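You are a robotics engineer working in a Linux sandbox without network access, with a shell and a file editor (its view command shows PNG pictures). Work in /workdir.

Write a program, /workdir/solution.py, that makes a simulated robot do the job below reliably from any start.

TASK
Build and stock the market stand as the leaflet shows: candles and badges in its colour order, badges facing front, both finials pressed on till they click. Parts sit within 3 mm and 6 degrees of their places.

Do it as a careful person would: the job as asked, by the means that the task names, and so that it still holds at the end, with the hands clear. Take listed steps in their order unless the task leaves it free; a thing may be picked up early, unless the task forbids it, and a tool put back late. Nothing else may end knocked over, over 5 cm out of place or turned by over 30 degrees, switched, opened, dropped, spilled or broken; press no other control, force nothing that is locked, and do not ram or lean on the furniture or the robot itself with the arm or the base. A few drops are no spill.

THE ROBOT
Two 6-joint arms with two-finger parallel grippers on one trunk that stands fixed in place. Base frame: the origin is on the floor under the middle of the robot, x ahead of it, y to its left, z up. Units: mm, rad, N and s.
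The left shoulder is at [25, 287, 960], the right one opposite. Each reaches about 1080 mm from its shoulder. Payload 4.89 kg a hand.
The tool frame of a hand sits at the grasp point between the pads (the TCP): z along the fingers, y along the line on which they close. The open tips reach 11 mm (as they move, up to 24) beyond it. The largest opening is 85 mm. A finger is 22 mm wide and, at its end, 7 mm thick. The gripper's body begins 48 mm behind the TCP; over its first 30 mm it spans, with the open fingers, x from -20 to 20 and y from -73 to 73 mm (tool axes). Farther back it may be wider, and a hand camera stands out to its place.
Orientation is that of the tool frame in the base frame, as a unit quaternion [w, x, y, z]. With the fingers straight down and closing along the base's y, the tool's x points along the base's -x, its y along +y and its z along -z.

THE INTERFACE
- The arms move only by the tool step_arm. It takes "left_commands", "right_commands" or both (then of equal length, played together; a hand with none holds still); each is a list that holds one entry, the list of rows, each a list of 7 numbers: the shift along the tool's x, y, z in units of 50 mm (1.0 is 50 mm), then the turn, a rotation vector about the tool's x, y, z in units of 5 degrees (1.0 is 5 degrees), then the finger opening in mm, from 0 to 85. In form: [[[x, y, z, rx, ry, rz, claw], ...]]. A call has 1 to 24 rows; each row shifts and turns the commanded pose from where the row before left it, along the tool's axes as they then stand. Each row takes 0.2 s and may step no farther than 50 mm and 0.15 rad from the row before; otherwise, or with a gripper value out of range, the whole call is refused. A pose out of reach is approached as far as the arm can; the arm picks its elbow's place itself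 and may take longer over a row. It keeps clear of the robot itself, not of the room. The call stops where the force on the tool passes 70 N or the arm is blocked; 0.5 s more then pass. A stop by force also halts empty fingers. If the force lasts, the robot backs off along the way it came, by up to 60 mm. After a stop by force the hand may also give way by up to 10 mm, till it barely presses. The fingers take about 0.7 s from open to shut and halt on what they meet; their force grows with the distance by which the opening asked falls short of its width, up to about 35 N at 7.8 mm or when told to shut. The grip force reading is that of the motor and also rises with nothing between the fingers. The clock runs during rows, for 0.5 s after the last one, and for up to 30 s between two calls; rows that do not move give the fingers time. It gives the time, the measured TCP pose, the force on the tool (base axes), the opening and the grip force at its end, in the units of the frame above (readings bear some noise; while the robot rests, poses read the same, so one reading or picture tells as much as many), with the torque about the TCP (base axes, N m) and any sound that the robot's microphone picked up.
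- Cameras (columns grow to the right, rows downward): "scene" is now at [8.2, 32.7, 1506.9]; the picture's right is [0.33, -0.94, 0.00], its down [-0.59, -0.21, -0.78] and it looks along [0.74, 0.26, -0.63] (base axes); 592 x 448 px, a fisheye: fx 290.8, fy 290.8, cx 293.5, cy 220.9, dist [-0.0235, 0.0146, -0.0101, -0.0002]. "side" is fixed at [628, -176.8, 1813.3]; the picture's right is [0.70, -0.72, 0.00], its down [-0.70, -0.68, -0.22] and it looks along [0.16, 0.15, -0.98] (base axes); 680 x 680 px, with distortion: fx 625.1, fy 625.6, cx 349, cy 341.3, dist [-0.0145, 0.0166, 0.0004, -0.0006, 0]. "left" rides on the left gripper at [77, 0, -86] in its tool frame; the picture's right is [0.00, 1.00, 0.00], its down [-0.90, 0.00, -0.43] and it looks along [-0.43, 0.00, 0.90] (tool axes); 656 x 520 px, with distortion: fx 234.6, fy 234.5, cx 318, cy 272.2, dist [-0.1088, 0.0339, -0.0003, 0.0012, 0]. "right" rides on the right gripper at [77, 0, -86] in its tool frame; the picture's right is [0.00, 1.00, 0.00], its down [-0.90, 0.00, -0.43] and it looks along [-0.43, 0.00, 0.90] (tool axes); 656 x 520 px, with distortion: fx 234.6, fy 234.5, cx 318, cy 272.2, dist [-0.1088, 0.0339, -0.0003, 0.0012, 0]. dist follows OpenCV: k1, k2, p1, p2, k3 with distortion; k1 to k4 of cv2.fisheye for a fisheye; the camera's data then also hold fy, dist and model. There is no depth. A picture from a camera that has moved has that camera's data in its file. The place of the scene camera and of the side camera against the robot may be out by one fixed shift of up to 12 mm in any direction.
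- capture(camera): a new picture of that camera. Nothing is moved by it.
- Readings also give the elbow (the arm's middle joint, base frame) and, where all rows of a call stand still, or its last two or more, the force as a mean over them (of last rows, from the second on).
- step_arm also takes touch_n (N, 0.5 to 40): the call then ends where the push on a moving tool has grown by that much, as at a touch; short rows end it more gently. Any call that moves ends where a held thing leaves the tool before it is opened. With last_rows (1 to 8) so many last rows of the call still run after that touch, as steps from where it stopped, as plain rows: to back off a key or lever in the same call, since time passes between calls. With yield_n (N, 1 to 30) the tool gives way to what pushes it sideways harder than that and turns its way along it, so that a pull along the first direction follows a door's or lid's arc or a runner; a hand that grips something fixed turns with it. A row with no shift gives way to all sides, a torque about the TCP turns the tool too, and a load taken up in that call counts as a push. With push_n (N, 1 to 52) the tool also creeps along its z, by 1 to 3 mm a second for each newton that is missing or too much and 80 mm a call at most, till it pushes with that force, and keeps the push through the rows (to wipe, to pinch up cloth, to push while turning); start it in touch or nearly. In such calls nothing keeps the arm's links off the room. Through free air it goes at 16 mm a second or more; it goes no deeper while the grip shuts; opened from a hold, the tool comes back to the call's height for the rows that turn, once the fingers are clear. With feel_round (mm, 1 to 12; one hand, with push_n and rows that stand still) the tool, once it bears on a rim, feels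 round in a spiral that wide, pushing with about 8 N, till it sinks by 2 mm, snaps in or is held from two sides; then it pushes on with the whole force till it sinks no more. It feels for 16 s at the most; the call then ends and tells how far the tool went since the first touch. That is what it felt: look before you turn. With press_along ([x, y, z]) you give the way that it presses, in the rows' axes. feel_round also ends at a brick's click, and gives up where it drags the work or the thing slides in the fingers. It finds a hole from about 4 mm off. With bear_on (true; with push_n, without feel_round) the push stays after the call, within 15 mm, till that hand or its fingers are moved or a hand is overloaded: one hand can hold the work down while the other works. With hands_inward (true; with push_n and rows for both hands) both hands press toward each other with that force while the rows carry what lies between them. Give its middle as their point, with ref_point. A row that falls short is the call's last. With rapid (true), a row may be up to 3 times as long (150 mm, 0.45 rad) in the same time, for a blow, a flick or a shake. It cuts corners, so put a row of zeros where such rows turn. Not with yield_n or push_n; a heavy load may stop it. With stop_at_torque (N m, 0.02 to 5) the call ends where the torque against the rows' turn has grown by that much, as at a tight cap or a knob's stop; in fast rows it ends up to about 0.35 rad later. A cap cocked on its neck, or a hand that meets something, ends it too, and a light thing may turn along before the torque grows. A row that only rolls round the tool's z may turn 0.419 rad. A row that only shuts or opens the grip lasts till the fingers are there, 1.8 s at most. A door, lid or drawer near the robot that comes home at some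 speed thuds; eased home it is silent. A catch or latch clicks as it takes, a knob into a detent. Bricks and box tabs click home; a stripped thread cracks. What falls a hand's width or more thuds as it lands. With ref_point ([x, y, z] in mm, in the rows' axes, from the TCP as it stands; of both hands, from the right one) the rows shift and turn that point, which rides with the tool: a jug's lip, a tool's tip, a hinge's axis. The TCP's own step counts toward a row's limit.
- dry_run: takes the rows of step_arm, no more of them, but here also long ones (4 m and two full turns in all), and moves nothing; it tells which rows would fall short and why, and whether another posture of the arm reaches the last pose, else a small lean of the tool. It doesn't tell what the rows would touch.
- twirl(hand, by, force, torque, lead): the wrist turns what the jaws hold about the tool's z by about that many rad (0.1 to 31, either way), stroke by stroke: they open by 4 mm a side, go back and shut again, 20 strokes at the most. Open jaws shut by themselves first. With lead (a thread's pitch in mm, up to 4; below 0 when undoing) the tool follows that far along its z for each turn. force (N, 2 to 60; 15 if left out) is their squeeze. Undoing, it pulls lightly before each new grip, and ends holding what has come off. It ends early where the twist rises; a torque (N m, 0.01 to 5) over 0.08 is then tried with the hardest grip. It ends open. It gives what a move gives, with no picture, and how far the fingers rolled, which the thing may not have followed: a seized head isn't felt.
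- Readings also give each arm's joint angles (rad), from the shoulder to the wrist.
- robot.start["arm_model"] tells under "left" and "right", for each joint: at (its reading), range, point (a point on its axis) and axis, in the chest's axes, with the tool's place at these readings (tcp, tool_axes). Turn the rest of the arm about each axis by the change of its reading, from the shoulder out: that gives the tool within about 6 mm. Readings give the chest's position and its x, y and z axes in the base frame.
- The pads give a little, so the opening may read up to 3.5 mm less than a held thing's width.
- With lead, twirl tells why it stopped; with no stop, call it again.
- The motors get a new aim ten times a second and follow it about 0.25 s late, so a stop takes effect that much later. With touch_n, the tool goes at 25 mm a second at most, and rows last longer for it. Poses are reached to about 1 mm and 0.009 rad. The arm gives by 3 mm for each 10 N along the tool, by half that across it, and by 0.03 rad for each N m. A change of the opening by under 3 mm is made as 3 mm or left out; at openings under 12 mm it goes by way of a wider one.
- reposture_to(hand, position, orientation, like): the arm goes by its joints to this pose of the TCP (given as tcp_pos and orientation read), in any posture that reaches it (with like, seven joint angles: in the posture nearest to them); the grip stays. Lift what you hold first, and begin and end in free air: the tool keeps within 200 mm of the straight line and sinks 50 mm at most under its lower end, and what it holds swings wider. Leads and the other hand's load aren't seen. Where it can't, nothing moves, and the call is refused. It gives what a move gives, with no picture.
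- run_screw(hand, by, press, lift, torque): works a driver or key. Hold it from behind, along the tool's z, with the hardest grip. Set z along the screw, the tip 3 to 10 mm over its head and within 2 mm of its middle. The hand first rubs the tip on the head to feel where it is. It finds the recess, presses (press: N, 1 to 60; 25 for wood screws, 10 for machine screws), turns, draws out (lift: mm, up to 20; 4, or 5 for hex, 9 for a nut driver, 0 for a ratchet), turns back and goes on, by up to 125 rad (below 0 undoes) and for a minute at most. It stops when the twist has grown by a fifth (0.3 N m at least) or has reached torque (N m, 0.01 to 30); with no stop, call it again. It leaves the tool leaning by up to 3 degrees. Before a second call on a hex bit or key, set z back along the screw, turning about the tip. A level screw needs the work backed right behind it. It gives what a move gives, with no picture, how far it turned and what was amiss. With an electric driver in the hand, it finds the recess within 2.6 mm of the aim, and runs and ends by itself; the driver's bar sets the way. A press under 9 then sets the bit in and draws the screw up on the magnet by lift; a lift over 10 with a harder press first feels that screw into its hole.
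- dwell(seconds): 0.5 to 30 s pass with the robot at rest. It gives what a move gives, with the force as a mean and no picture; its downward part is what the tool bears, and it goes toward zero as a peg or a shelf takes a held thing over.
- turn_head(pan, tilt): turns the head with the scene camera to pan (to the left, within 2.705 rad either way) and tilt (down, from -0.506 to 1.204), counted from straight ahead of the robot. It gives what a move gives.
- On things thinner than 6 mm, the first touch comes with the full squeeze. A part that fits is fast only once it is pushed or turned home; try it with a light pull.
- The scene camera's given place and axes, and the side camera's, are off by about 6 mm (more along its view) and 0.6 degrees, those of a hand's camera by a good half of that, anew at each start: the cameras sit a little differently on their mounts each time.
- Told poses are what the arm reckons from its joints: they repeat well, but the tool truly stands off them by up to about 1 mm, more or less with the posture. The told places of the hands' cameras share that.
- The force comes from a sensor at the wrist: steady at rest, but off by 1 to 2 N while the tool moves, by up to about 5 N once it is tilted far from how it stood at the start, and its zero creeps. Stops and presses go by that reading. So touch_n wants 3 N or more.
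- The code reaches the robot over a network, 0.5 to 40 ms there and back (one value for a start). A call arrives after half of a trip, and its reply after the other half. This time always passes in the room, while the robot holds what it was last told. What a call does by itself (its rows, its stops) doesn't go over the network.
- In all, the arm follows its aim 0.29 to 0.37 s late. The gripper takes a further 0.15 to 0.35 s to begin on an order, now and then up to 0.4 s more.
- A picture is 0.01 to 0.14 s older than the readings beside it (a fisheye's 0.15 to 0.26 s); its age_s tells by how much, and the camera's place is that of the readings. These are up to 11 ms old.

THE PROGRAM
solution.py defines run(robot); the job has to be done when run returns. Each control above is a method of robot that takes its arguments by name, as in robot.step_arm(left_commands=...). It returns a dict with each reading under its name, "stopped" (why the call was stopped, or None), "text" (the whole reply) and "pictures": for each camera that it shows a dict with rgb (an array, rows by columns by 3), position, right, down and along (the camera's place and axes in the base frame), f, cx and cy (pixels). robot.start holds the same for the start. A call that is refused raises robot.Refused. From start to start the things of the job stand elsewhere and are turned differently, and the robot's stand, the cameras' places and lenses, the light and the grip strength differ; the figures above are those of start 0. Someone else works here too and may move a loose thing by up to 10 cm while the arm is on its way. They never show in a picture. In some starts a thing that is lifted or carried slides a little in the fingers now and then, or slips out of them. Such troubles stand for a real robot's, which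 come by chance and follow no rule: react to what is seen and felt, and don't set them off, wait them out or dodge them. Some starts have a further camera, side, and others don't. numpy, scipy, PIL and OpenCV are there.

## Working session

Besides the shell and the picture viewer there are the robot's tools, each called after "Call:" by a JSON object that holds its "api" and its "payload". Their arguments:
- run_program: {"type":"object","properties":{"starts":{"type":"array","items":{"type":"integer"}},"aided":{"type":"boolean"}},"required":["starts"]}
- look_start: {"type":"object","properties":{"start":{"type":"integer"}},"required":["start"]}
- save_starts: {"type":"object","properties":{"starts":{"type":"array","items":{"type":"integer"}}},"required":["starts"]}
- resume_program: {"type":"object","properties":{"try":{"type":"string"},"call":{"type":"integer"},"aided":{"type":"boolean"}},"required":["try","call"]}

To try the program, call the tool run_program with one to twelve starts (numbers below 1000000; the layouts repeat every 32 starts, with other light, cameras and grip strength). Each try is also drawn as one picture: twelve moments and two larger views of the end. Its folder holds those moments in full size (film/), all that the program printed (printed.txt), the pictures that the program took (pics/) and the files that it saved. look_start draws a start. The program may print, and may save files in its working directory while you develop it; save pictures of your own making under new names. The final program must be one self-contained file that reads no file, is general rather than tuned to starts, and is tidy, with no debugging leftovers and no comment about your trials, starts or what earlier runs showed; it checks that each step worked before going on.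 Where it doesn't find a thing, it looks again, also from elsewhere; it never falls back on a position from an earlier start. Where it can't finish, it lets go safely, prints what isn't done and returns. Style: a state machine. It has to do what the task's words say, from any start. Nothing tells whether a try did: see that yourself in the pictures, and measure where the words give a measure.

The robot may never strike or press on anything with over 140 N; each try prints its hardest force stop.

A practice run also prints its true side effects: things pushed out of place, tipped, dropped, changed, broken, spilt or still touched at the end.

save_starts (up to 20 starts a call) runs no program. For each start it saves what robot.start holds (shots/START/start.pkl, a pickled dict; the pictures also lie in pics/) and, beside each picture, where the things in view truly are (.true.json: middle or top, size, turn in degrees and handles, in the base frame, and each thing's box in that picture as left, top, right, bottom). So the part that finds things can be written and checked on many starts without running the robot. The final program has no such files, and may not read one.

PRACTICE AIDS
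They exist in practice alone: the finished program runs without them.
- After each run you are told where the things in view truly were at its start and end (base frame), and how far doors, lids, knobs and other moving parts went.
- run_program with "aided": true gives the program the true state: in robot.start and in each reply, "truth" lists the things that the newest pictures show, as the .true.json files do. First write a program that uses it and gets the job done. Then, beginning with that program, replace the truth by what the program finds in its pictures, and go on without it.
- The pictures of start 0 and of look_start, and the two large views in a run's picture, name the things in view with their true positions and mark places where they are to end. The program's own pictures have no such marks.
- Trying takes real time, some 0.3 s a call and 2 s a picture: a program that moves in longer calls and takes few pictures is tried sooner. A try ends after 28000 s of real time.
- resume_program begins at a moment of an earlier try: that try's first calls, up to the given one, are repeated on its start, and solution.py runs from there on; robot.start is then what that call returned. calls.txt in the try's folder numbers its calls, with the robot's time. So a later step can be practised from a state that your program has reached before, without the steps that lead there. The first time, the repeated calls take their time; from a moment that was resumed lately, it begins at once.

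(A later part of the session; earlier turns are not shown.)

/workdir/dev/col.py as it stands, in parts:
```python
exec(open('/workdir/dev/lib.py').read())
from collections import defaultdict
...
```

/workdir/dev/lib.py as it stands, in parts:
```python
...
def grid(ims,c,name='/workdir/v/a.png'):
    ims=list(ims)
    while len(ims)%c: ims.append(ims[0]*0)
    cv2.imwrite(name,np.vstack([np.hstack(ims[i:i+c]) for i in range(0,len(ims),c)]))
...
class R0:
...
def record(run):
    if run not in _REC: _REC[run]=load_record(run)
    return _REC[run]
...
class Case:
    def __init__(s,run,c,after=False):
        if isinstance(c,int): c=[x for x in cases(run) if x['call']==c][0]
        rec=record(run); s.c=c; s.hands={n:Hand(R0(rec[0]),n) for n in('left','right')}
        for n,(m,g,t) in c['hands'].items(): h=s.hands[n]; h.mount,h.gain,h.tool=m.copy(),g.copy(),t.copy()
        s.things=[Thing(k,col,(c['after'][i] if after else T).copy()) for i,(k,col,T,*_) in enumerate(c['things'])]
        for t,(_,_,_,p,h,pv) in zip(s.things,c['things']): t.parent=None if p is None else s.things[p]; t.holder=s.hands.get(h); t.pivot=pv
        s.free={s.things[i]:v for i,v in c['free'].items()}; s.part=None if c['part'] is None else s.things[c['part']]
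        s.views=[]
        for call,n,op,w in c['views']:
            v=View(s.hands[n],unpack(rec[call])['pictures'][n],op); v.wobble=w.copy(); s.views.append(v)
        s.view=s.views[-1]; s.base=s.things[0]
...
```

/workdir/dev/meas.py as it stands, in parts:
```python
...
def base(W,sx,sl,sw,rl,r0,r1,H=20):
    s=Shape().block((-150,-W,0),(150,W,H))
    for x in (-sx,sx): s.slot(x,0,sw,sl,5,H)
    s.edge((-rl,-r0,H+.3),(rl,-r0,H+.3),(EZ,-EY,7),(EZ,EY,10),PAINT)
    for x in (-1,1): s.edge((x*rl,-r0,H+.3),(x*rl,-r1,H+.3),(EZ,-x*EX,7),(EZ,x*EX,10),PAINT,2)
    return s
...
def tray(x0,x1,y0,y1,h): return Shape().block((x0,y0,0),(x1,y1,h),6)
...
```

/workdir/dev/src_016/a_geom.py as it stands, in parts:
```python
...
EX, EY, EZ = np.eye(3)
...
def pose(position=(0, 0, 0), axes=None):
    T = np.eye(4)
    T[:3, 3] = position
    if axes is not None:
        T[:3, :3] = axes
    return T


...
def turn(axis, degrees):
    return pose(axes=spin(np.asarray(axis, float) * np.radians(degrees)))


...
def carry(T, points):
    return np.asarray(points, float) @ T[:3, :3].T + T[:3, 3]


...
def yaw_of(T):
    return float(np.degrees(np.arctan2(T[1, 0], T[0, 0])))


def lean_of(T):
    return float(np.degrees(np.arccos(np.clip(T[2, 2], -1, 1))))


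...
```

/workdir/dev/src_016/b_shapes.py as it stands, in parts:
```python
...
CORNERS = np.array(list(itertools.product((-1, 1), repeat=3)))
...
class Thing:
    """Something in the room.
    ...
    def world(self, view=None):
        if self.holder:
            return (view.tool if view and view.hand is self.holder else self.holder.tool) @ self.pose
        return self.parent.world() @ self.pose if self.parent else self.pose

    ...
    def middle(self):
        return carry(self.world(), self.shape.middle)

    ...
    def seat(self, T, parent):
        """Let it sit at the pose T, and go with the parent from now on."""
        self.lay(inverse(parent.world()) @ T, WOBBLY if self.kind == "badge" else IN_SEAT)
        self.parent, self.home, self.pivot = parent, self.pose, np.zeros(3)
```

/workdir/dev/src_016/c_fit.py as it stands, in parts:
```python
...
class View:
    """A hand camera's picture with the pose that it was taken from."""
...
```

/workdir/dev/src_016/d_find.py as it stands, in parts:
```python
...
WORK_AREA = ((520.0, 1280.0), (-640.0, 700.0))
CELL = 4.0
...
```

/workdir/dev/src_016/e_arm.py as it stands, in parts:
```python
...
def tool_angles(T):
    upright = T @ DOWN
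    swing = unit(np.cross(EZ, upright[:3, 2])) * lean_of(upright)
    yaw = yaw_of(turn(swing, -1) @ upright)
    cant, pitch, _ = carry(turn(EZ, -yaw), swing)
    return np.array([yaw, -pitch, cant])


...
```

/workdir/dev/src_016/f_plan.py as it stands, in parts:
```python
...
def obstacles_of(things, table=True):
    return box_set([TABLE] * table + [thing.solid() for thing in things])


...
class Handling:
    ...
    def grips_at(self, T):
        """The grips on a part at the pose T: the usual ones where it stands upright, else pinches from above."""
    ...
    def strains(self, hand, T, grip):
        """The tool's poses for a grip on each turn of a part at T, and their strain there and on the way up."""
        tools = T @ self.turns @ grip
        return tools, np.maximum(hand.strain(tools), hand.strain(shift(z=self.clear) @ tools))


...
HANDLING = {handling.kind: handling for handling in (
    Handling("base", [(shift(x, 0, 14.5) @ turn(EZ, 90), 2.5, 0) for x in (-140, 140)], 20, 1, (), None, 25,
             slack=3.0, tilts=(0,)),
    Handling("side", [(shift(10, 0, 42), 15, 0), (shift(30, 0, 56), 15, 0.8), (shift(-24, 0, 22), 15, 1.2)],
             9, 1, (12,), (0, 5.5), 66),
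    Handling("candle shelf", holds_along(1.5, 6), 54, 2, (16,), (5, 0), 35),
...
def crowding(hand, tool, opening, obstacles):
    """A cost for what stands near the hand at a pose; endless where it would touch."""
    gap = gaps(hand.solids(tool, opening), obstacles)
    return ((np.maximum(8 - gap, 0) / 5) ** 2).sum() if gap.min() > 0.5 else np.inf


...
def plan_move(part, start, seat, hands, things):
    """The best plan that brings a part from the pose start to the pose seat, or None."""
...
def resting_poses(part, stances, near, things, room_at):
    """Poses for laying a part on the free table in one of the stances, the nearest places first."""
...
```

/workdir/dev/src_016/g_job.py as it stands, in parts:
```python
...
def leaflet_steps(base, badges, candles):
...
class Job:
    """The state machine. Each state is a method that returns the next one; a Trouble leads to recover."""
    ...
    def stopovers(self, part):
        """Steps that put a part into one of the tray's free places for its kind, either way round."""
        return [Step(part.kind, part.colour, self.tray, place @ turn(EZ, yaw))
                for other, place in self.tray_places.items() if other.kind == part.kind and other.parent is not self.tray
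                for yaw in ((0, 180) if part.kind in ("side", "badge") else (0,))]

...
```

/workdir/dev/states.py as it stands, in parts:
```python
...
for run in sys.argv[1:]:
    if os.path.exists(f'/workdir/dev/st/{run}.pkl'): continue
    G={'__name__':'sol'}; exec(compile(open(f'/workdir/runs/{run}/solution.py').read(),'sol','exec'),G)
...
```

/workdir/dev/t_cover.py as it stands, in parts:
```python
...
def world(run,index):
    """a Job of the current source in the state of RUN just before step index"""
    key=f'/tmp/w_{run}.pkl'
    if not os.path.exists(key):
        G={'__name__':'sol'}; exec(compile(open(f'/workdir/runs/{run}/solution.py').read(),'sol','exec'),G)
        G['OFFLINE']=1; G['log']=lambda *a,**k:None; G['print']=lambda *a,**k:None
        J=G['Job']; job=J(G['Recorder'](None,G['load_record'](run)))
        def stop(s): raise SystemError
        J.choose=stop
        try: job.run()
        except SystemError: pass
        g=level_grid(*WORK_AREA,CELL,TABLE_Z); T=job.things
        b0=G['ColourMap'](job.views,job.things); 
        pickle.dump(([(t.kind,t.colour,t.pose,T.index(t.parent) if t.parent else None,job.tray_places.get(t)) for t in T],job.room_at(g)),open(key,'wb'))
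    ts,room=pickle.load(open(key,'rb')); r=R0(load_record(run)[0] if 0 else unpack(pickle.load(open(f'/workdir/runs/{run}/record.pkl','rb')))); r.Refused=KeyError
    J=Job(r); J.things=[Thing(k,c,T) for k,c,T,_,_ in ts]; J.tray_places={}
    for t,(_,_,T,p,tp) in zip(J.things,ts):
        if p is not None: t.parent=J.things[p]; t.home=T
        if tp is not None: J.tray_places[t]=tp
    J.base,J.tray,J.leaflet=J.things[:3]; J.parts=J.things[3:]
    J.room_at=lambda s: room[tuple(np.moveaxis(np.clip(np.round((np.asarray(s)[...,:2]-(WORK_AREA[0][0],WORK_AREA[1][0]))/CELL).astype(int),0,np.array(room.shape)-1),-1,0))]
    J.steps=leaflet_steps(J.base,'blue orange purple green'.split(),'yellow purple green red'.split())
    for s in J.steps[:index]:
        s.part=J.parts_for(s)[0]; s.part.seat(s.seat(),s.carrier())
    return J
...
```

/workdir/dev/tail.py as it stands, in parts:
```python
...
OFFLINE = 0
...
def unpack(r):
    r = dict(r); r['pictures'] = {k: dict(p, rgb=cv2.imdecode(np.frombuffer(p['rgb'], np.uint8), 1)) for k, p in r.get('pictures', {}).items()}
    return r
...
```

```bash
cd /workdir; grep -E "spot|TROUBLE (desc|appr)" runs/015_start157/log.txt | tail -12; grep -hE -B1 "TROUBLE (desc|appr)" runs/01[345]*/log.txt | grep -v "^--" | cut -c1-130 | head -70; cat /tmp/st?.txt
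```

```text
. [1334 2174s p336] spot [ 0.4 -0.1 -0.8 -0.1  0.5 -0. ] 0.93 (129, 139) 1.0
[1337 2178s p337] spot [-3.6 -0.6  5.1  0.3 -0.1  0. ] 0.36 (47, 131) 0.34
[1337 2178s p337] TROUBLE descend the post is not where it was
. [1354 2203s p343] spot [ 0.7  0.3 -0.7  0.1  0.2 -0. ] 0.93 (129, 139) 0.99
[1357 2208s p344] spot [-2.4 -0.9  0.5  0.3 -0.8 -0.1] 0.42 (54, 128) 0.23
[1357 2208s p344] TROUBLE descend the post is not where it was
. [1375 2232s p350] spot [ 1.   0.3 -0.8 -0.2  0.5 -0. ] 0.95 (125, 131) 1.0
[1378 2237s p351] spot [ 6.5 -0.4 -7.8  0.1 -1.6 -0.7] 0.38 (50, 130) 0.45
[1378 2237s p351] TROUBLE descend the post is not where it was
. [1416 2298s p362] spot [ 1.5  0.4 -0.6  0.   0.2 -0. ] 0.89 (124, 139) 0.99
[1419 2303s p363] spot [-3.9 -0.8  4.6  0.2 -0.1  0. ] 0.4 (53, 131) 0.35
[1419 2303s p363] TROUBLE descend the post is not where it was
. [490 691s p103] spot [ 0.2  0.4 -0.   0.  -0.  -0. ] 0.84 (0, 51) 0.0
[490 691s p103] TROUBLE descend the finial is not where it was
. [547 759s p112] spot [ 0.3  0.2  0.   0.  -0.  -0. ] 0.82 (0, 51) 0.0
[547 759s p112] TROUBLE descend the finial is not where it was
[492 698s p102] spot [ 7.9 -2.9  5.   3.  -9.4 -2.2] 0.12 (21, 174) 1.0
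[492 698s p102] TROUBLE approach the sign is not where it was
. [604 873s p129] spot [-0.2  0.2 -0.   0.  -0.   0. ] 0.8 (0, 51) 0.0
[604 873s p129] TROUBLE descend the finial is not where it was
[415 636s p97] > stopped in row 3 (right hand): the held thing left the tool; the commanded pose is now the measured one
[415 636s p97] TROUBLE approach the right arm was stopped: stopped in row 3 (right hand): the held thing left the tool; the comman
[704 1074s p161] > stopped in row 3 (left hand): the held thing left the tool; the commanded pose is now the measured one
[704 1074s p161] TROUBLE approach the left arm was stopped: stopped in row 3 (left hand): the held thing left the tool; the comman
[245 356s p57] spot [-0.   1.3  0.  -0.2  0.  -0. ] 0.4 (10, 25) 0.0
[245 356s p57] TROUBLE approach the badge is not where it was
[266 392s p63] spot [ 0.   1.4  0.  -0.2 -0.  -0.2] 0.31 (8, 26) 0.0
[266 392s p63] TROUBLE approach the badge is not where it was
[392 551s p96] > stopped in row 3 (right hand): the held thing left the tool; the commanded pose is now the measured one
[392 551s p96] TROUBLE approach the right arm was stopped: stopped in row 3 (right hand): the held thing left the tool; the comman
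[581 847s p141] > stopped in row 3 (left hand): the held thing left the tool; the commanded pose is now the measured one
[581 847s p141] TROUBLE approach the left arm was stopped: stopped in row 3 (left hand): the held thing left the tool; the command
[1593 2284s p344] spot [ 0.7 -1.  -1.4  0.1  0.6  0. ] 0.42 (41, 98) 0.54
[1593 2284s p344] TROUBLE descend the post is not where it was
[74 121s p19] spot [-0.5  0.4  0.   0.   0.   0.5] 0.09 (1, 150) 0.62
[74 121s p19] TROUBLE approach the side is not where it was
[1259 2051s p313] spot [-1.1 -0.7 -8.4  0.   2.2  0. ] 0.38 (49, 130) 0.31
[1259 2051s p313] TROUBLE descend the post is not where it was
[1317 2150s p330] spot [-2.5 -0.6  2.5  0.2 -0.3 -0. ] 0.4 (52, 130) 0.28
[1317 2150s p330] TROUBLE descend the post is not where it was
[1337 2178s p337] spot [-3.6 -0.6  5.1  0.3 -0.1  0. ] 0.36 (47, 131) 0.34
[1337 2178s p337] TROUBLE descend the post is not where it was
[1357 2208s p344] spot [-2.4 -0.9  0.5  0.3 -0.8 -0.1] 0.42 (54, 128) 0.23
[1357 2208s p344] TROUBLE descend the post is not where it was
[1378 2237s p351] spot [ 6.5 -0.4 -7.8  0.1 -1.6 -0.7] 0.38 (50, 130) 0.45
[1378 2237s p351] TROUBLE descend the post is not where it was
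[1419 2303s p363] spot [-3.9 -0.8  4.6  0.2 -0.1  0. ] 0.4 (53, 131) 0.35
[1419 2303s p363] TROUBLE descend the post is not where it was
015_start152 44 {'calls': 1403, 't': 2138.2, 'pics': 290}
015_start153 48 {'calls': 1198, 't': 1907.8, 'pics': 289}
```

```bash
cd /workdir; for r in 152 153 154 155 156; do grep -E "grasp 3[56]|\] show|gauge|slipped|verify|== " runs/015_start$r/log.txt | grep -v state | grep -A4 -E "== .*\[ ?90\. +(42|41|34|50)" | grep -vE "^--|verify" | sed -E 's/ p[0-9]+\]/]/; s/  +/ /g' | cut -c1-135; done | head -90
```

```text
[268 425s] == blue badge left [90. 42. 0.] 8.8 base
[278 438s] grasp 36.1 [ 0.1 -0.3 1.2] [-0.4 -3.3 1.1]
[287 454s] show [-0.1 0.9 -0.7 -1.3 -0.1 -0.2] [(37, 37), (46, 46)] [-0.1 -0. 0. ]
[293 464s] gauge [-0. 0.1 -0.6 -0.1 -0.1 0. ] off [ 0.2 3.4 9. 0. -0.4 0.5] (20, 38)
[373 595s] == orange badge right [90. 42. 0.] 10.3 tray
[383 610s] grasp 36.1 [0.5 2. 1.1] [-0.6 -3.1 0.4]
[393 627s] show [-0.1 1.6 -1.1 -2. 0.2 -0.1] [(39, 39), (42, 47)] [ 0. -0.3 0.1]
[401 639s] gauge [-0.1 0.5 -0.2 0.1 0. -0. ] off [ 0.4 3.6 12.1 0.4 -0.1 -0.3] (28, 40)
[417 657s] gauge [-0. 0.4 -0. 0.3 0. -0. ] off [-0.2 3.8 12.1 0.3 -0. 0.1] (28, 40)
[601 920s] == purple badge right [90. 42. 0.] 11.0 tray
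[611 935s] grasp 36.1 [0.2 0.5 1.6] [ 0.3 -2.2 0.9]
[621 952s] show [-0.2 1.5 -0.8 -1.9 0.2 -0.1] [(38, 39), (48, 48)] [ 0.2 -0.3 0.2]
[629 964s] gauge [-0. 0.8 -0.3 0.1 0. -0. ] off [ 0.8 4.9 12.1 0.6 -0.1 -0.2] (38, 40)
[647 984s] gauge [ 0. 0.4 0.1 0.2 -0.1 -0. ] off [-0.7 3.2 12.1 0.4 -0.1 0.2] (28, 40)
[376 631s] == orange badge right [90. 42. 0.] 8.5 base
[386 646s] grasp 36.0 [-1. -0.1 3.5] [-0.3 -3.2 -0.2]
[396 662s] show [-0.4 1.2 -0.3 -1.7 0.2 0. ] [(38, 38), (41, 46)] [-0.4 0.3 -0.3]
[402 671s] gauge [ 0. -0.4 -0.4 0.1 -0.1 0. ] off [ 0.4 3.6 9. -0. 0.1 -0.2] (35, 38)
[486 805s] == purple badge right [90. 42. 0.] 9.9 tray
[496 821s] grasp 36.0 [-0.7 0. 2.7] [-0.6 -3. -0.1]
[506 836s] show [-0.4 1. -0.4 -1.5 0.1 0.1] [(35, 37), (44, 45)] [-0.3 0.2 -0.2]
[514 847s] gauge [-0. 0.4 -0.2 0.5 -0. 0. ] off [ 0.3 3.9 12.2 0.7 -0.2 0.1] (38, 38)
[616 1003s] == green badge right [90. 42. 0.] 8.6 tray
[640 1038s] == green badge right [90. 41. 0.] 9.0 tray
[650 1054s] grasp 36.0 [ 0.1 -2.3 2.8] [-0.3 -3.4 -0. ]
[660 1069s] show [-0.5 1.9 -0.7 -1.1 0. 0.1] [(39, 39), (46, 46)] [-0.4 0.1 -0.4]
[662 1073s] TROUBLE bring the part slipped out of the fingers
[787 1329s] == green badge right [-90. 50. -0.] 6.7 tray
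[235 356s] == blue badge right [90. 42. 0.] 8.8 base
[246 372s] grasp 36.0 [-0.2 0.1 3. ] [ 0.2 -2.2 0.1]
[256 388s] show [ 0. 0.9 -0. -0.7 -0.1 0.1] [(38, 38), (45, 45)] [-0. -0.2 -0.2]
[262 397s] gauge [-0. 0.2 -0.7 -0.1 0. 0. ] off [0.9 3.6 9. 0.2 0.1 0.1] (25, 35)
[810 1303s] == green badge right [90. 42. 0.] 9.0 base
[821 1320s] grasp 36.0 [0.5 0. 3.2] [-0.1 -2.8 0.3]
[832 1336s] show [-0.3 1.3 -0.5 -1. 0.2 0. ] [(37, 38), (44, 45)] [-0.1 -0.1 -0.1]
[833 1338s] TROUBLE bring the part slipped out of the fingers
[856 1372s] == green badge right [ 0. -0. 90.] 10.3 [ 726. -395.8 741. ]
[885 1427s] == green badge right [90. 42. 0.] 8.7 base
[896 1443s] grasp 35.6 [ 0.1 -0.1 2.5] [ 0.1 -1.7 -0.2]
[906 1459s] show [ 0.2 0.7 -0.1 -0.6 -0.2 0.1] [(35, 36), (45, 45)] [-0.1 0. -0.2]
[914 1469s] gauge [-0. 0.5 -0.4 0.3 -0. -0. ] off [-1. 3.4 9.2 0.6 0.2 -0.3] (35, 37)
[242 351s] == blue badge right [90. 42. 0.] 14.1 tray
[252 366s] grasp 36.0 [-0.9 -0.4 2.5] [-0.4 -2.3 0.5]
[263 382s] show [-0.2 0.6 -1. -0.6 0.2 -0.1] [(36, 38), (45, 45)] [ 0.6 -0.5 0.3]
[271 392s] gauge [ 0. 0.8 -0.1 0.2 0. -0. ] off [-0.4 4.3 12.1 0.4 -0.3 -0.1] (39, 39)
[289 412s] gauge [ 0. 0.3 -0. 0.2 0. -0.1] off [ 0.6 4.4 12.1 0.3 -0.1 0.3] (39, 39)
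[440 639s] == orange badge right [90. 34. 0.] 11.0 tray
[450 654s] grasp 36.0 [-1. 0.2 2.8] [ 0.2 -2.4 0.3]
[461 672s] show [-0.2 1.2 -0.8 1.5 0.1 0. ] [(38, 39), (35, 37)] [-0.1 -0.2 -0.1]
[469 683s] gauge [ 0. 0.5 -0.2 -0.1 0. -0.1] off [-0.2 3.9 12.1 0.2 -0.3 0.1] (40, 40)
[486 702s] gauge [ 0.1 0.5 -0.1 0.1 -0. -0. ] off [-0.9 3.7 12.1 0.3 0.1 -0.1] (33, 40)
[905 1347s] == purple badge left [90. 50. 0.] 11.2 tray
[915 1361s] grasp 35.6 [0.1 0.4 1.5] [-0.1 -2. -0.2]
[918 1367s] TROUBLE show the part slipped out of the fingers
[920 1370s] == green badge right [180. 16. 0.] 0.3 base
[1093 1660s] == green badge right [-90. 130. -0.] 10.6 [ 672. -380. 745.]
[294 444s] == blue badge left [90. 42. 0.] 11.8 tray
[317 478s] == blue badge left [90. 42. 0.] 11.7 tray
[327 491s] grasp 36.0 [ 0.3 -0.2 2.1] [ 0.2 -2.2 -0.2]
[329 496s] TROUBLE show the part slipped out of the fingers
[351 532s] == blue badge left [-90. 50. -0.] 5.1 base
[360 548s] grasp 36.0 [-0.1 0. 0.5] [-0.6 0.3 0.1]
[520 762s] == orange badge right [90. 50. 0.] 10.7 tray
[531 780s] grasp 36.0 [-0.2 1.6 2. ] [ 0.4 -3. 0.5]
[541 796s] show [ 0.4 2.2 -0.4 0.9 -0. -0.1] [(35, 36), (45, 46)] [ 0. -0.3 -0.1]
[549 807s] gauge [-0. 0.6 -0.1 0.2 -0.1 0. ] off [ 0.9 4.7 12.1 0.6 -0.3 -0.4] (34, 37)
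[658 978s] == purple badge left [90. 42. 0.] 10.6 tray
[670 998s] grasp 36.0 [ 0.6 -0.6 1.8] [ 0.2 -2.3 0.4]
[679 1012s] show [-0.1 1.3 -0.1 -0.5 -0. -0. ] [(36, 37), (46, 46)] [ 0.1 0.2 -0. ]
[687 1024s] gauge [ 0. 0.5 -0. 0.2 -0. 0. ] off [ 0.9 4.5 12. 0.2 0. 0.3] (37, 37)
[704 1041s] gauge [-0. -0.9 -0. -0.5 -0.1 0. ] off [-0.4 2.1 11.9 -0.3 -0.1 0.3] (36, 37)
[812 1212s] == green badge left [90. 41. 0.] 9.5 tray
[825 1235s] grasp 36.0 [0.6 0.3 2.2] [-0.2 -1.9 -0.3]
[828 1240s] TROUBLE show the part slipped out of the fingers
[853 1283s] == green badge left [-90. 83. -0.] 6.8 [860. 128. 745.]
[865 1321s] grasp 36.0 [0.2 0. 0.3] [-0. -0.7 -0.9]
```

```bash
cd /workdir; cat > dev/st.py <<'EOF'
exec(open('/workdir/dev/lib.py').read()); OFFLINE=0; log=lambda *a,**k:None
_ST={}
def states(run):
    if run not in _ST: _ST[run]=pickle.load(open(f'/workdir/dev/st/{run}.pkl','rb'))+(unpack(pickle.load(open(f'/workdir/runs/{run}/record.pkl','rb'))),)
    return _ST[run]
def job_at(run,call,what='choose'):
    out,room,st=states(run); c=next(x for x in out if x['what']==what and x['call']>=call)
    r=R0(st); r.Refused=KeyError; J=Job(r); hands={h.name:h for h in J.hands}
    for n,(m,g,t) in c['hands'].items(): h=hands[n]; h.mount,h.gain,h.tool=m,g,t
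    J.things=T=[Thing(k,col,P_) for k,col,P_,*_ in c['things']]; J.tray_places={}
    for t,(_,_,_,p,h,pv,pl,hm,tp) in zip(T,c['things']):
        t.parent=None if p is None else T[p]; t.holder=hands.get(h); t.pivot,t.play,t.home=pv,pl,hm
        if tp is not None: J.tray_places[t]=tp
    J.base,J.tray,J.leaflet=T[:3]; J.parts=T[3:]; J.area=c['area']; J.call=c['call']
    J.room_at=lambda s: room[tuple(np.moveaxis(np.clip(np.round((np.asarray(s)[...,:2]-(WORK_AREA[0][0],WORK_AREA[1][0]))/CELL).astype(int),0,np.array(room.shape)-1),-1,0))]
    J.steps=[]
    for s in leaflet_steps(J.base,'blue orange purple green'.split(),'yellow purple green red'.split()):
        for name,place,p in c['steps']:
            if name==str(s) and np.allclose(place,s.place): s.part=None if p is None else T[p]; J.steps.append(s)
    J.seen=[]
    for call,n,op,w in c['views']:
        v=View(hands[n],unpack(record(run)[call])['pictures'][n],op); v.wobble=w; J.seen.append(v)
    return J,T[c['part']]
COL={'wood':(170,210,230),'cream':(220,240,240),'brown':(30,60,110),'amber':(30,130,210),'teal':(160,160,0),'pink':(220,170,240),'red':(0,0,220),'orange':(0,120,255),'yellow':(0,220,240),'green':(0,170,0),'blue':(220,60,0),'purple':(200,40,140)}
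def sketch(J,part,solids=(),r=130,k=1.6,text=''):
    """top view round the part; x up, y left"""
    n=int(2*r*k); im=np.full((n,n,3),170,np.uint8); m=part.middle()
    px=lambda p:np.int32(np.round(np.c_[(m[1]-p[:,1]+r)*k,(m[0]-p[:,0]+r)*k]))
    bx=[(carry(t.world(),b[:3]+CORNERS*b[3:]),COL[t.colour]) for t in J.things for b in t.shape.boxes]
    for c,col in sorted(bx,key=lambda o:o[0][:,2].max()):
        h=cv2.convexHull(px(c)); cv2.fillConvexPoly(im,h,col); cv2.polylines(im,[h],True,(60,60,60))
    for T,bs,col in solids:
        for b in bs: cv2.polylines(im,[cv2.convexHull(px(carry(T,b[:3]+CORNERS*b[3:])))],True,col)
    cv2.putText(im,text,(3,14),0,.45,(0,0,0),1); im[0]=im[:,0]=0; return im
EOF
cat /tmp/st?.txt; sleep 300; cat /tmp/st?.txt
```

```text
015_start152 44 {'calls': 1403, 't': 2138.2, 'pics': 290}
015_start153 48 {'calls': 1198, 't': 1907.8, 'pics': 289}
015_start152 44 {'calls': 1403, 't': 2138.2, 'pics': 290}
015_start154 78 {'calls': 1421, 't': 2288.6, 'pics': 374}
015_start153 48 {'calls': 1198, 't': 1907.8, 'pics': 289}
015_start157 65 {'calls': 1421, 't': 2307.8, 'pics': 363}
```

```bash
cd /workdir; cat > /tmp/h1.py <<'EOF'
exec(open('/workdir/dev/st.py').read())
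ims=[]
for run,call in [(152,880),(153,190),(153,670),(153,740),(154,570),(157,440),(157,680),(157,850),(157,1265)]:
    J,part=job_at(f'015_start{run}',call)
    ims.append(sketch(J,part,text=f"{run}:{J.call} {part.middle().round()} y{part.world()[2,1]:.1f}",r=110,k=1.5))
grid(ims,3)
EOF
python /tmp/h1.py
```

```text
(no output)
```

View /workdir/v/a.png

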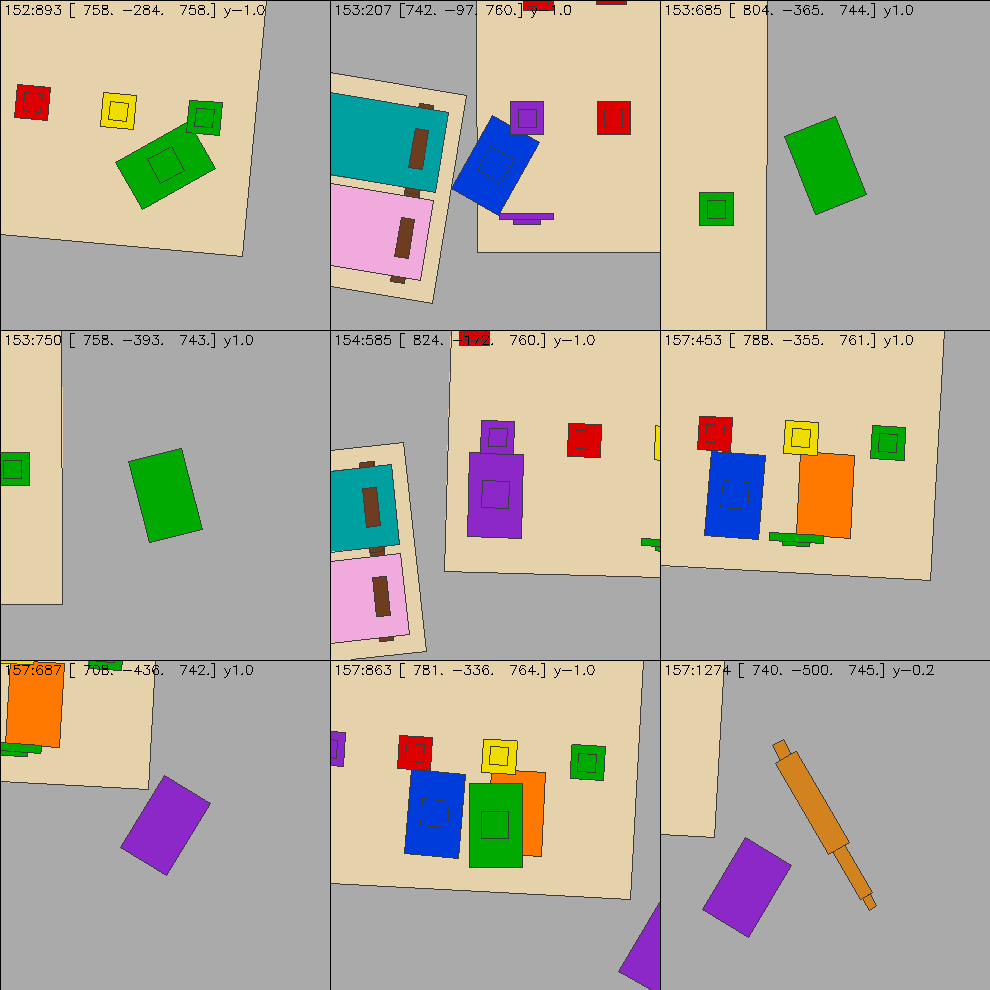

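```bash
cd /workdir; cat > /tmp/h2.py <<'EOF'
exec(open('/workdir/dev/st.py').read())
for run,call in [(153,670),(153,740),(157,680),(152,880),(154,570)]:
    J,part=job_at(f'015_start{run}',call); step=next(s for s in J.steps if not s.part); H=HANDLING[part.kind]
    obs=obstacles_of([t for t in J.things if t is not part]); T=part.world()
    G=H.grips_at(T); ok=[(h.name[0],g.width,g.grounded,round(180-lean_of(T@g.pose))) for h in J.hands for g in G if np.isfinite(H.strains(h,T,g.pose)[1][0]) and crowding(h,T@g.pose,g.opening,obs)<np.inf]
    so=[o for o in J.stopovers(part) if plan_move(part,o.seat(),step.seat(),J.hands,J.things)]
    print(run,call,T[2,:3],len(G),len(ok),ok[:10],len(so))
    st=[turn(EZ,yaw)@s for yaw in range(0,360,30) for s in (turn(EX,-90),turn(EX,90))]; n={}
    for goal in itertools.islice(resting_poses(part,st,(720,0,740),J.things,J.room_at),120):
        p=plan_move(part,T,goal,J.hands,J.things); k=tuple(carry(goal,part.shape.middle)[:2].round().astype(int).tolist()); n.setdefault(k,[0,0,0]); n[k][0]+=1; n[k][1]+=bool(p)
        if p: n[k][2]+=any(plan_move(part,goal,s.seat(),J.hands,J.things) for s in [step]+so)
    print('   ',n)
EOF
time python /tmp/h2.py
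```

```text
153 670 [ 0.  1. -0.] 191 62 [('r', 36, False, 56), ('r', 36, False, 48), ('r', 36, False, 40), ('r', 36, False, 32), ('r', 36, False, 32), ('r', 36, False, 40), ('r', 36, True, 56), ('r', 36, True, 48), ('r', 36, True, 40), ('r', 36, True, 32)] 4
    {(860, -20): [24, 10, 0], (700, -380): [16, 8, 0], (820, -380): [12, 6, 0]}
153 740 [ 0.  1. -0.] 191 134 [('r', 36, False, 56), ('r', 36, False, 48), ('r', 36, False, 40), ('r', 36, False, 40), ('r', 36, False, 32), ('r', 36, False, 32), ('r', 36, False, 24), ('r', 36, False, 24), ('r', 36, False, 16), ('r', 36, False, 16)] 4
    {(860, -20): [24, 12, 0], (700, -380): [16, 8, 0], (820, -380): [16, 8, 0]}
157 680 [-0.  1. -0.] 191 77 [('r', 36, True, 64), ('r', 36, True, 56), ('r', 36, False, 64), ('r', 36, False, 56), ('r', 36, False, 48), ('r', 36, False, 40), ('r', 36, False, 32), ('r', 36, False, 24), ('r', 36, False, 16), ('r', 36, False, 8)] 3
    {(700, 460): [24, 0, 0], (700, -460): [8, 4, 0], (820, 460): [16, 0, 0], (820, -500): [24, 12, 0]}
152 880 [ 0. -1.  0.] 191 0 [] 5
    {(820, -20): [24, 0, 0], (820, 100): [24, 0, 0], (660, -380): [20, 0, 0], (780, -420): [24, 0, 0]}
154 570 [-0. -1.  0.] 191 0 [] 6
    {(740, -420): [8, 0, 0], (860, -460): [24, 0, 0], (740, 500): [20, 0, 0]}
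real	1m19.615s
user	0m55.451s
sys	0m0.123s
```

```bash
cd /workdir; cat > /tmp/h3.py <<'EOF'
exec(open('/workdir/dev/st.py').read())
for run,call in [(153,740),(153,780),(157,680)]:
    J,part=job_at(f'015_start{run}',call); step=next(s for s in J.steps if not s.part); H=HANDLING[part.kind]
    obs=obstacles_of([t for t in J.things if t is not part]); print(run,J.call,'tray',J.tray.pose[:2,3],yaw_of(J.tray.pose),'base',J.base.pose[:2,3],yaw_of(J.base.pose))
    for face in (90,-90):
      T=P(700,-380,745)@turn(EX,face); G=[g for g in H.grips_at(T) if g.width==36 and g.grounded==(face<0)]
      for s in [step]+J.stopovers(part):
        ok=sorted({(h.name[0],*tool_angles(g.pose)[:2].round().astype(int).tolist()) for h in J.hands for g in G if np.isfinite(H.strains(h,s.seat(),g.pose)[1][0]) and crowding(h,s.seat()@g.pose,g.opening,obs)<np.inf})
        print('  ','D' if T[2,1]>0 else 'U',s.root.kind,s.seat()[:2,3].round(),round(yaw_of(s.seat())),bool(plan_move(part,s.seat(),step.seat(),J.hands,J.things)),' '.join(f'{h}{a}/{b}' for h,a,b in ok if b>30))
EOF
time python /tmp/h3.py
```

```text
153 750 tray [ 830.1 -204.6] -89.90680579015294 base [744.   81.6] -99.28462094238795
   D base [763.  11.] -99 True 
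   D tray [ 710. -118.] -90 True 
   D tray [ 710. -118.] 90 False l-90/34 l-90/42 l-90/50 r-90/34 r-90/42 r-90/50
   D tray [ 710. -176.] -90 True 
   D tray [ 710. -176.] 90 False l-90/34 l-90/42 l-90/50 r-90/34 r-90/42 r-90/50
   D tray [ 710. -234.] -90 True 
   D tray [ 710. -234.] 90 False l-90/34 l-90/42 l-90/50 r-90/34 r-90/42 r-90/50
   D tray [ 710. -292.] -90 True 
   D tray [ 710. -292.] 90 False l-90/34 l-90/42 l-90/50 r-90/34 r-90/42 r-90/50
   U base [763.  11.] -99 True 
   U tray [ 710. -118.] -90 True l90/34 l90/42 l90/50 r90/34 r90/42 r90/50
   U tray [ 710. -118.] 90 False 
   U tray [ 710. -176.] -90 True l90/34 l90/42 l90/50 r90/34 r90/42 r90/50
   U tray [ 710. -176.] 90 False 
   U tray [ 710. -234.] -90 True l90/34 l90/42 l90/50 r90/34 r90/42 r90/50
   U tray [ 710. -234.] 90 False 
   U tray [ 710. -292.] -90 True l90/34 l90/42 l90/50 r90/34 r90/42 r90/50
   U tray [ 710. -292.] 90 False 
153 787 tray [ 830.  -204.6] -89.94432173788086 base [743.3  81.7] -99.31858081782691
   D base [762.  12.] -99 True 
   D tray [ 710. -118.] -90 True 
   D tray [ 710. -118.] 90 False l-90/34 l-90/42 l-90/50 r-90/34 r-90/42 r-90/50
   D tray [ 710. -176.] -90 True 
   D tray [ 710. -176.] 90 False l-90/34 l-90/42 l-90/50 r-90/34 r-90/42 r-90/50
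   D tray [ 710. -234.] -90 True 
   D tray [ 710. -234.] 90 False l-90/34 l-90/42 l-90/50 r-90/34 r-90/42 r-90/50
   D tray [ 710. -292.] -90 True 
   D tray [ 710. -292.] 90 True l-90/34 l-90/42 l-90/50 r-90/34 r-90/42 r-90/50
   U base [762.  12.] -99 True 
   U tray [ 710. -118.] -90 True l90/34 l90/42 l90/50 r90/34 r90/42 r90/50
   U tray [ 710. -118.] 90 False 
   U tray [ 710. -176.] -90 True l90/34 l90/42 l90/50 r90/34 r90/42 r90/50
   U tray [ 710. -176.] 90 False 
   U tray [ 710. -234.] -90 True l90/34 l90/42 l90/50 r90/34 r90/42 r90/50
   U tray [ 710. -234.] 90 False 
   U tray [ 710. -292.] -90 True l90/34 l90/42 l90/50 r90/34 r90/42 r90/50
   U tray [ 710. -292.] 90 True 
157 687 tray [ 882.8 -312.8] -92.98691009089234 base [769.2  -5.3] -99.64060300500897
   D base [796. -32.] -100 True 
   D tray [ 768. -220.] -93 True 
   D tray [ 768. -220.] 87 False l-90/34 l-90/42 l-90/50 r-90/34 r-90/42 r-90/50
   D tray [ 764. -278.] -93 True 
   D tray [ 764. -278.] 87 False l-90/34 l-90/42 l-90/50 r-90/34 r-90/42 r-90/50
   D tray [ 758. -393.] -93 True 
   D tray [ 758. -393.] 87 False r-90/34 r-90/42 r-90/50
   U base [796. -32.] -100 True l90/34 l90/42 l90/50 l90/58 l90/66 r90/34 r90/42 r90/50 r90/58 r90/66
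   U tray [ 768. -220.] -93 True l90/34 l90/42 l90/50 r90/34 r90/42 r90/50
   U tray [ 768. -220.] 87 False 
   U tray [ 764. -278.] -93 True l90/34 l90/42 l90/50 r90/34 r90/42 r90/50
   U tray [ 764. -278.] 87 False 
   U tray [ 758. -393.] -93 True r90/34 r90/42 r90/50
   U tray [ 758. -393.] 87 False 
real	0m5.097s
user	0m5.042s
sys	0m0.060s
```

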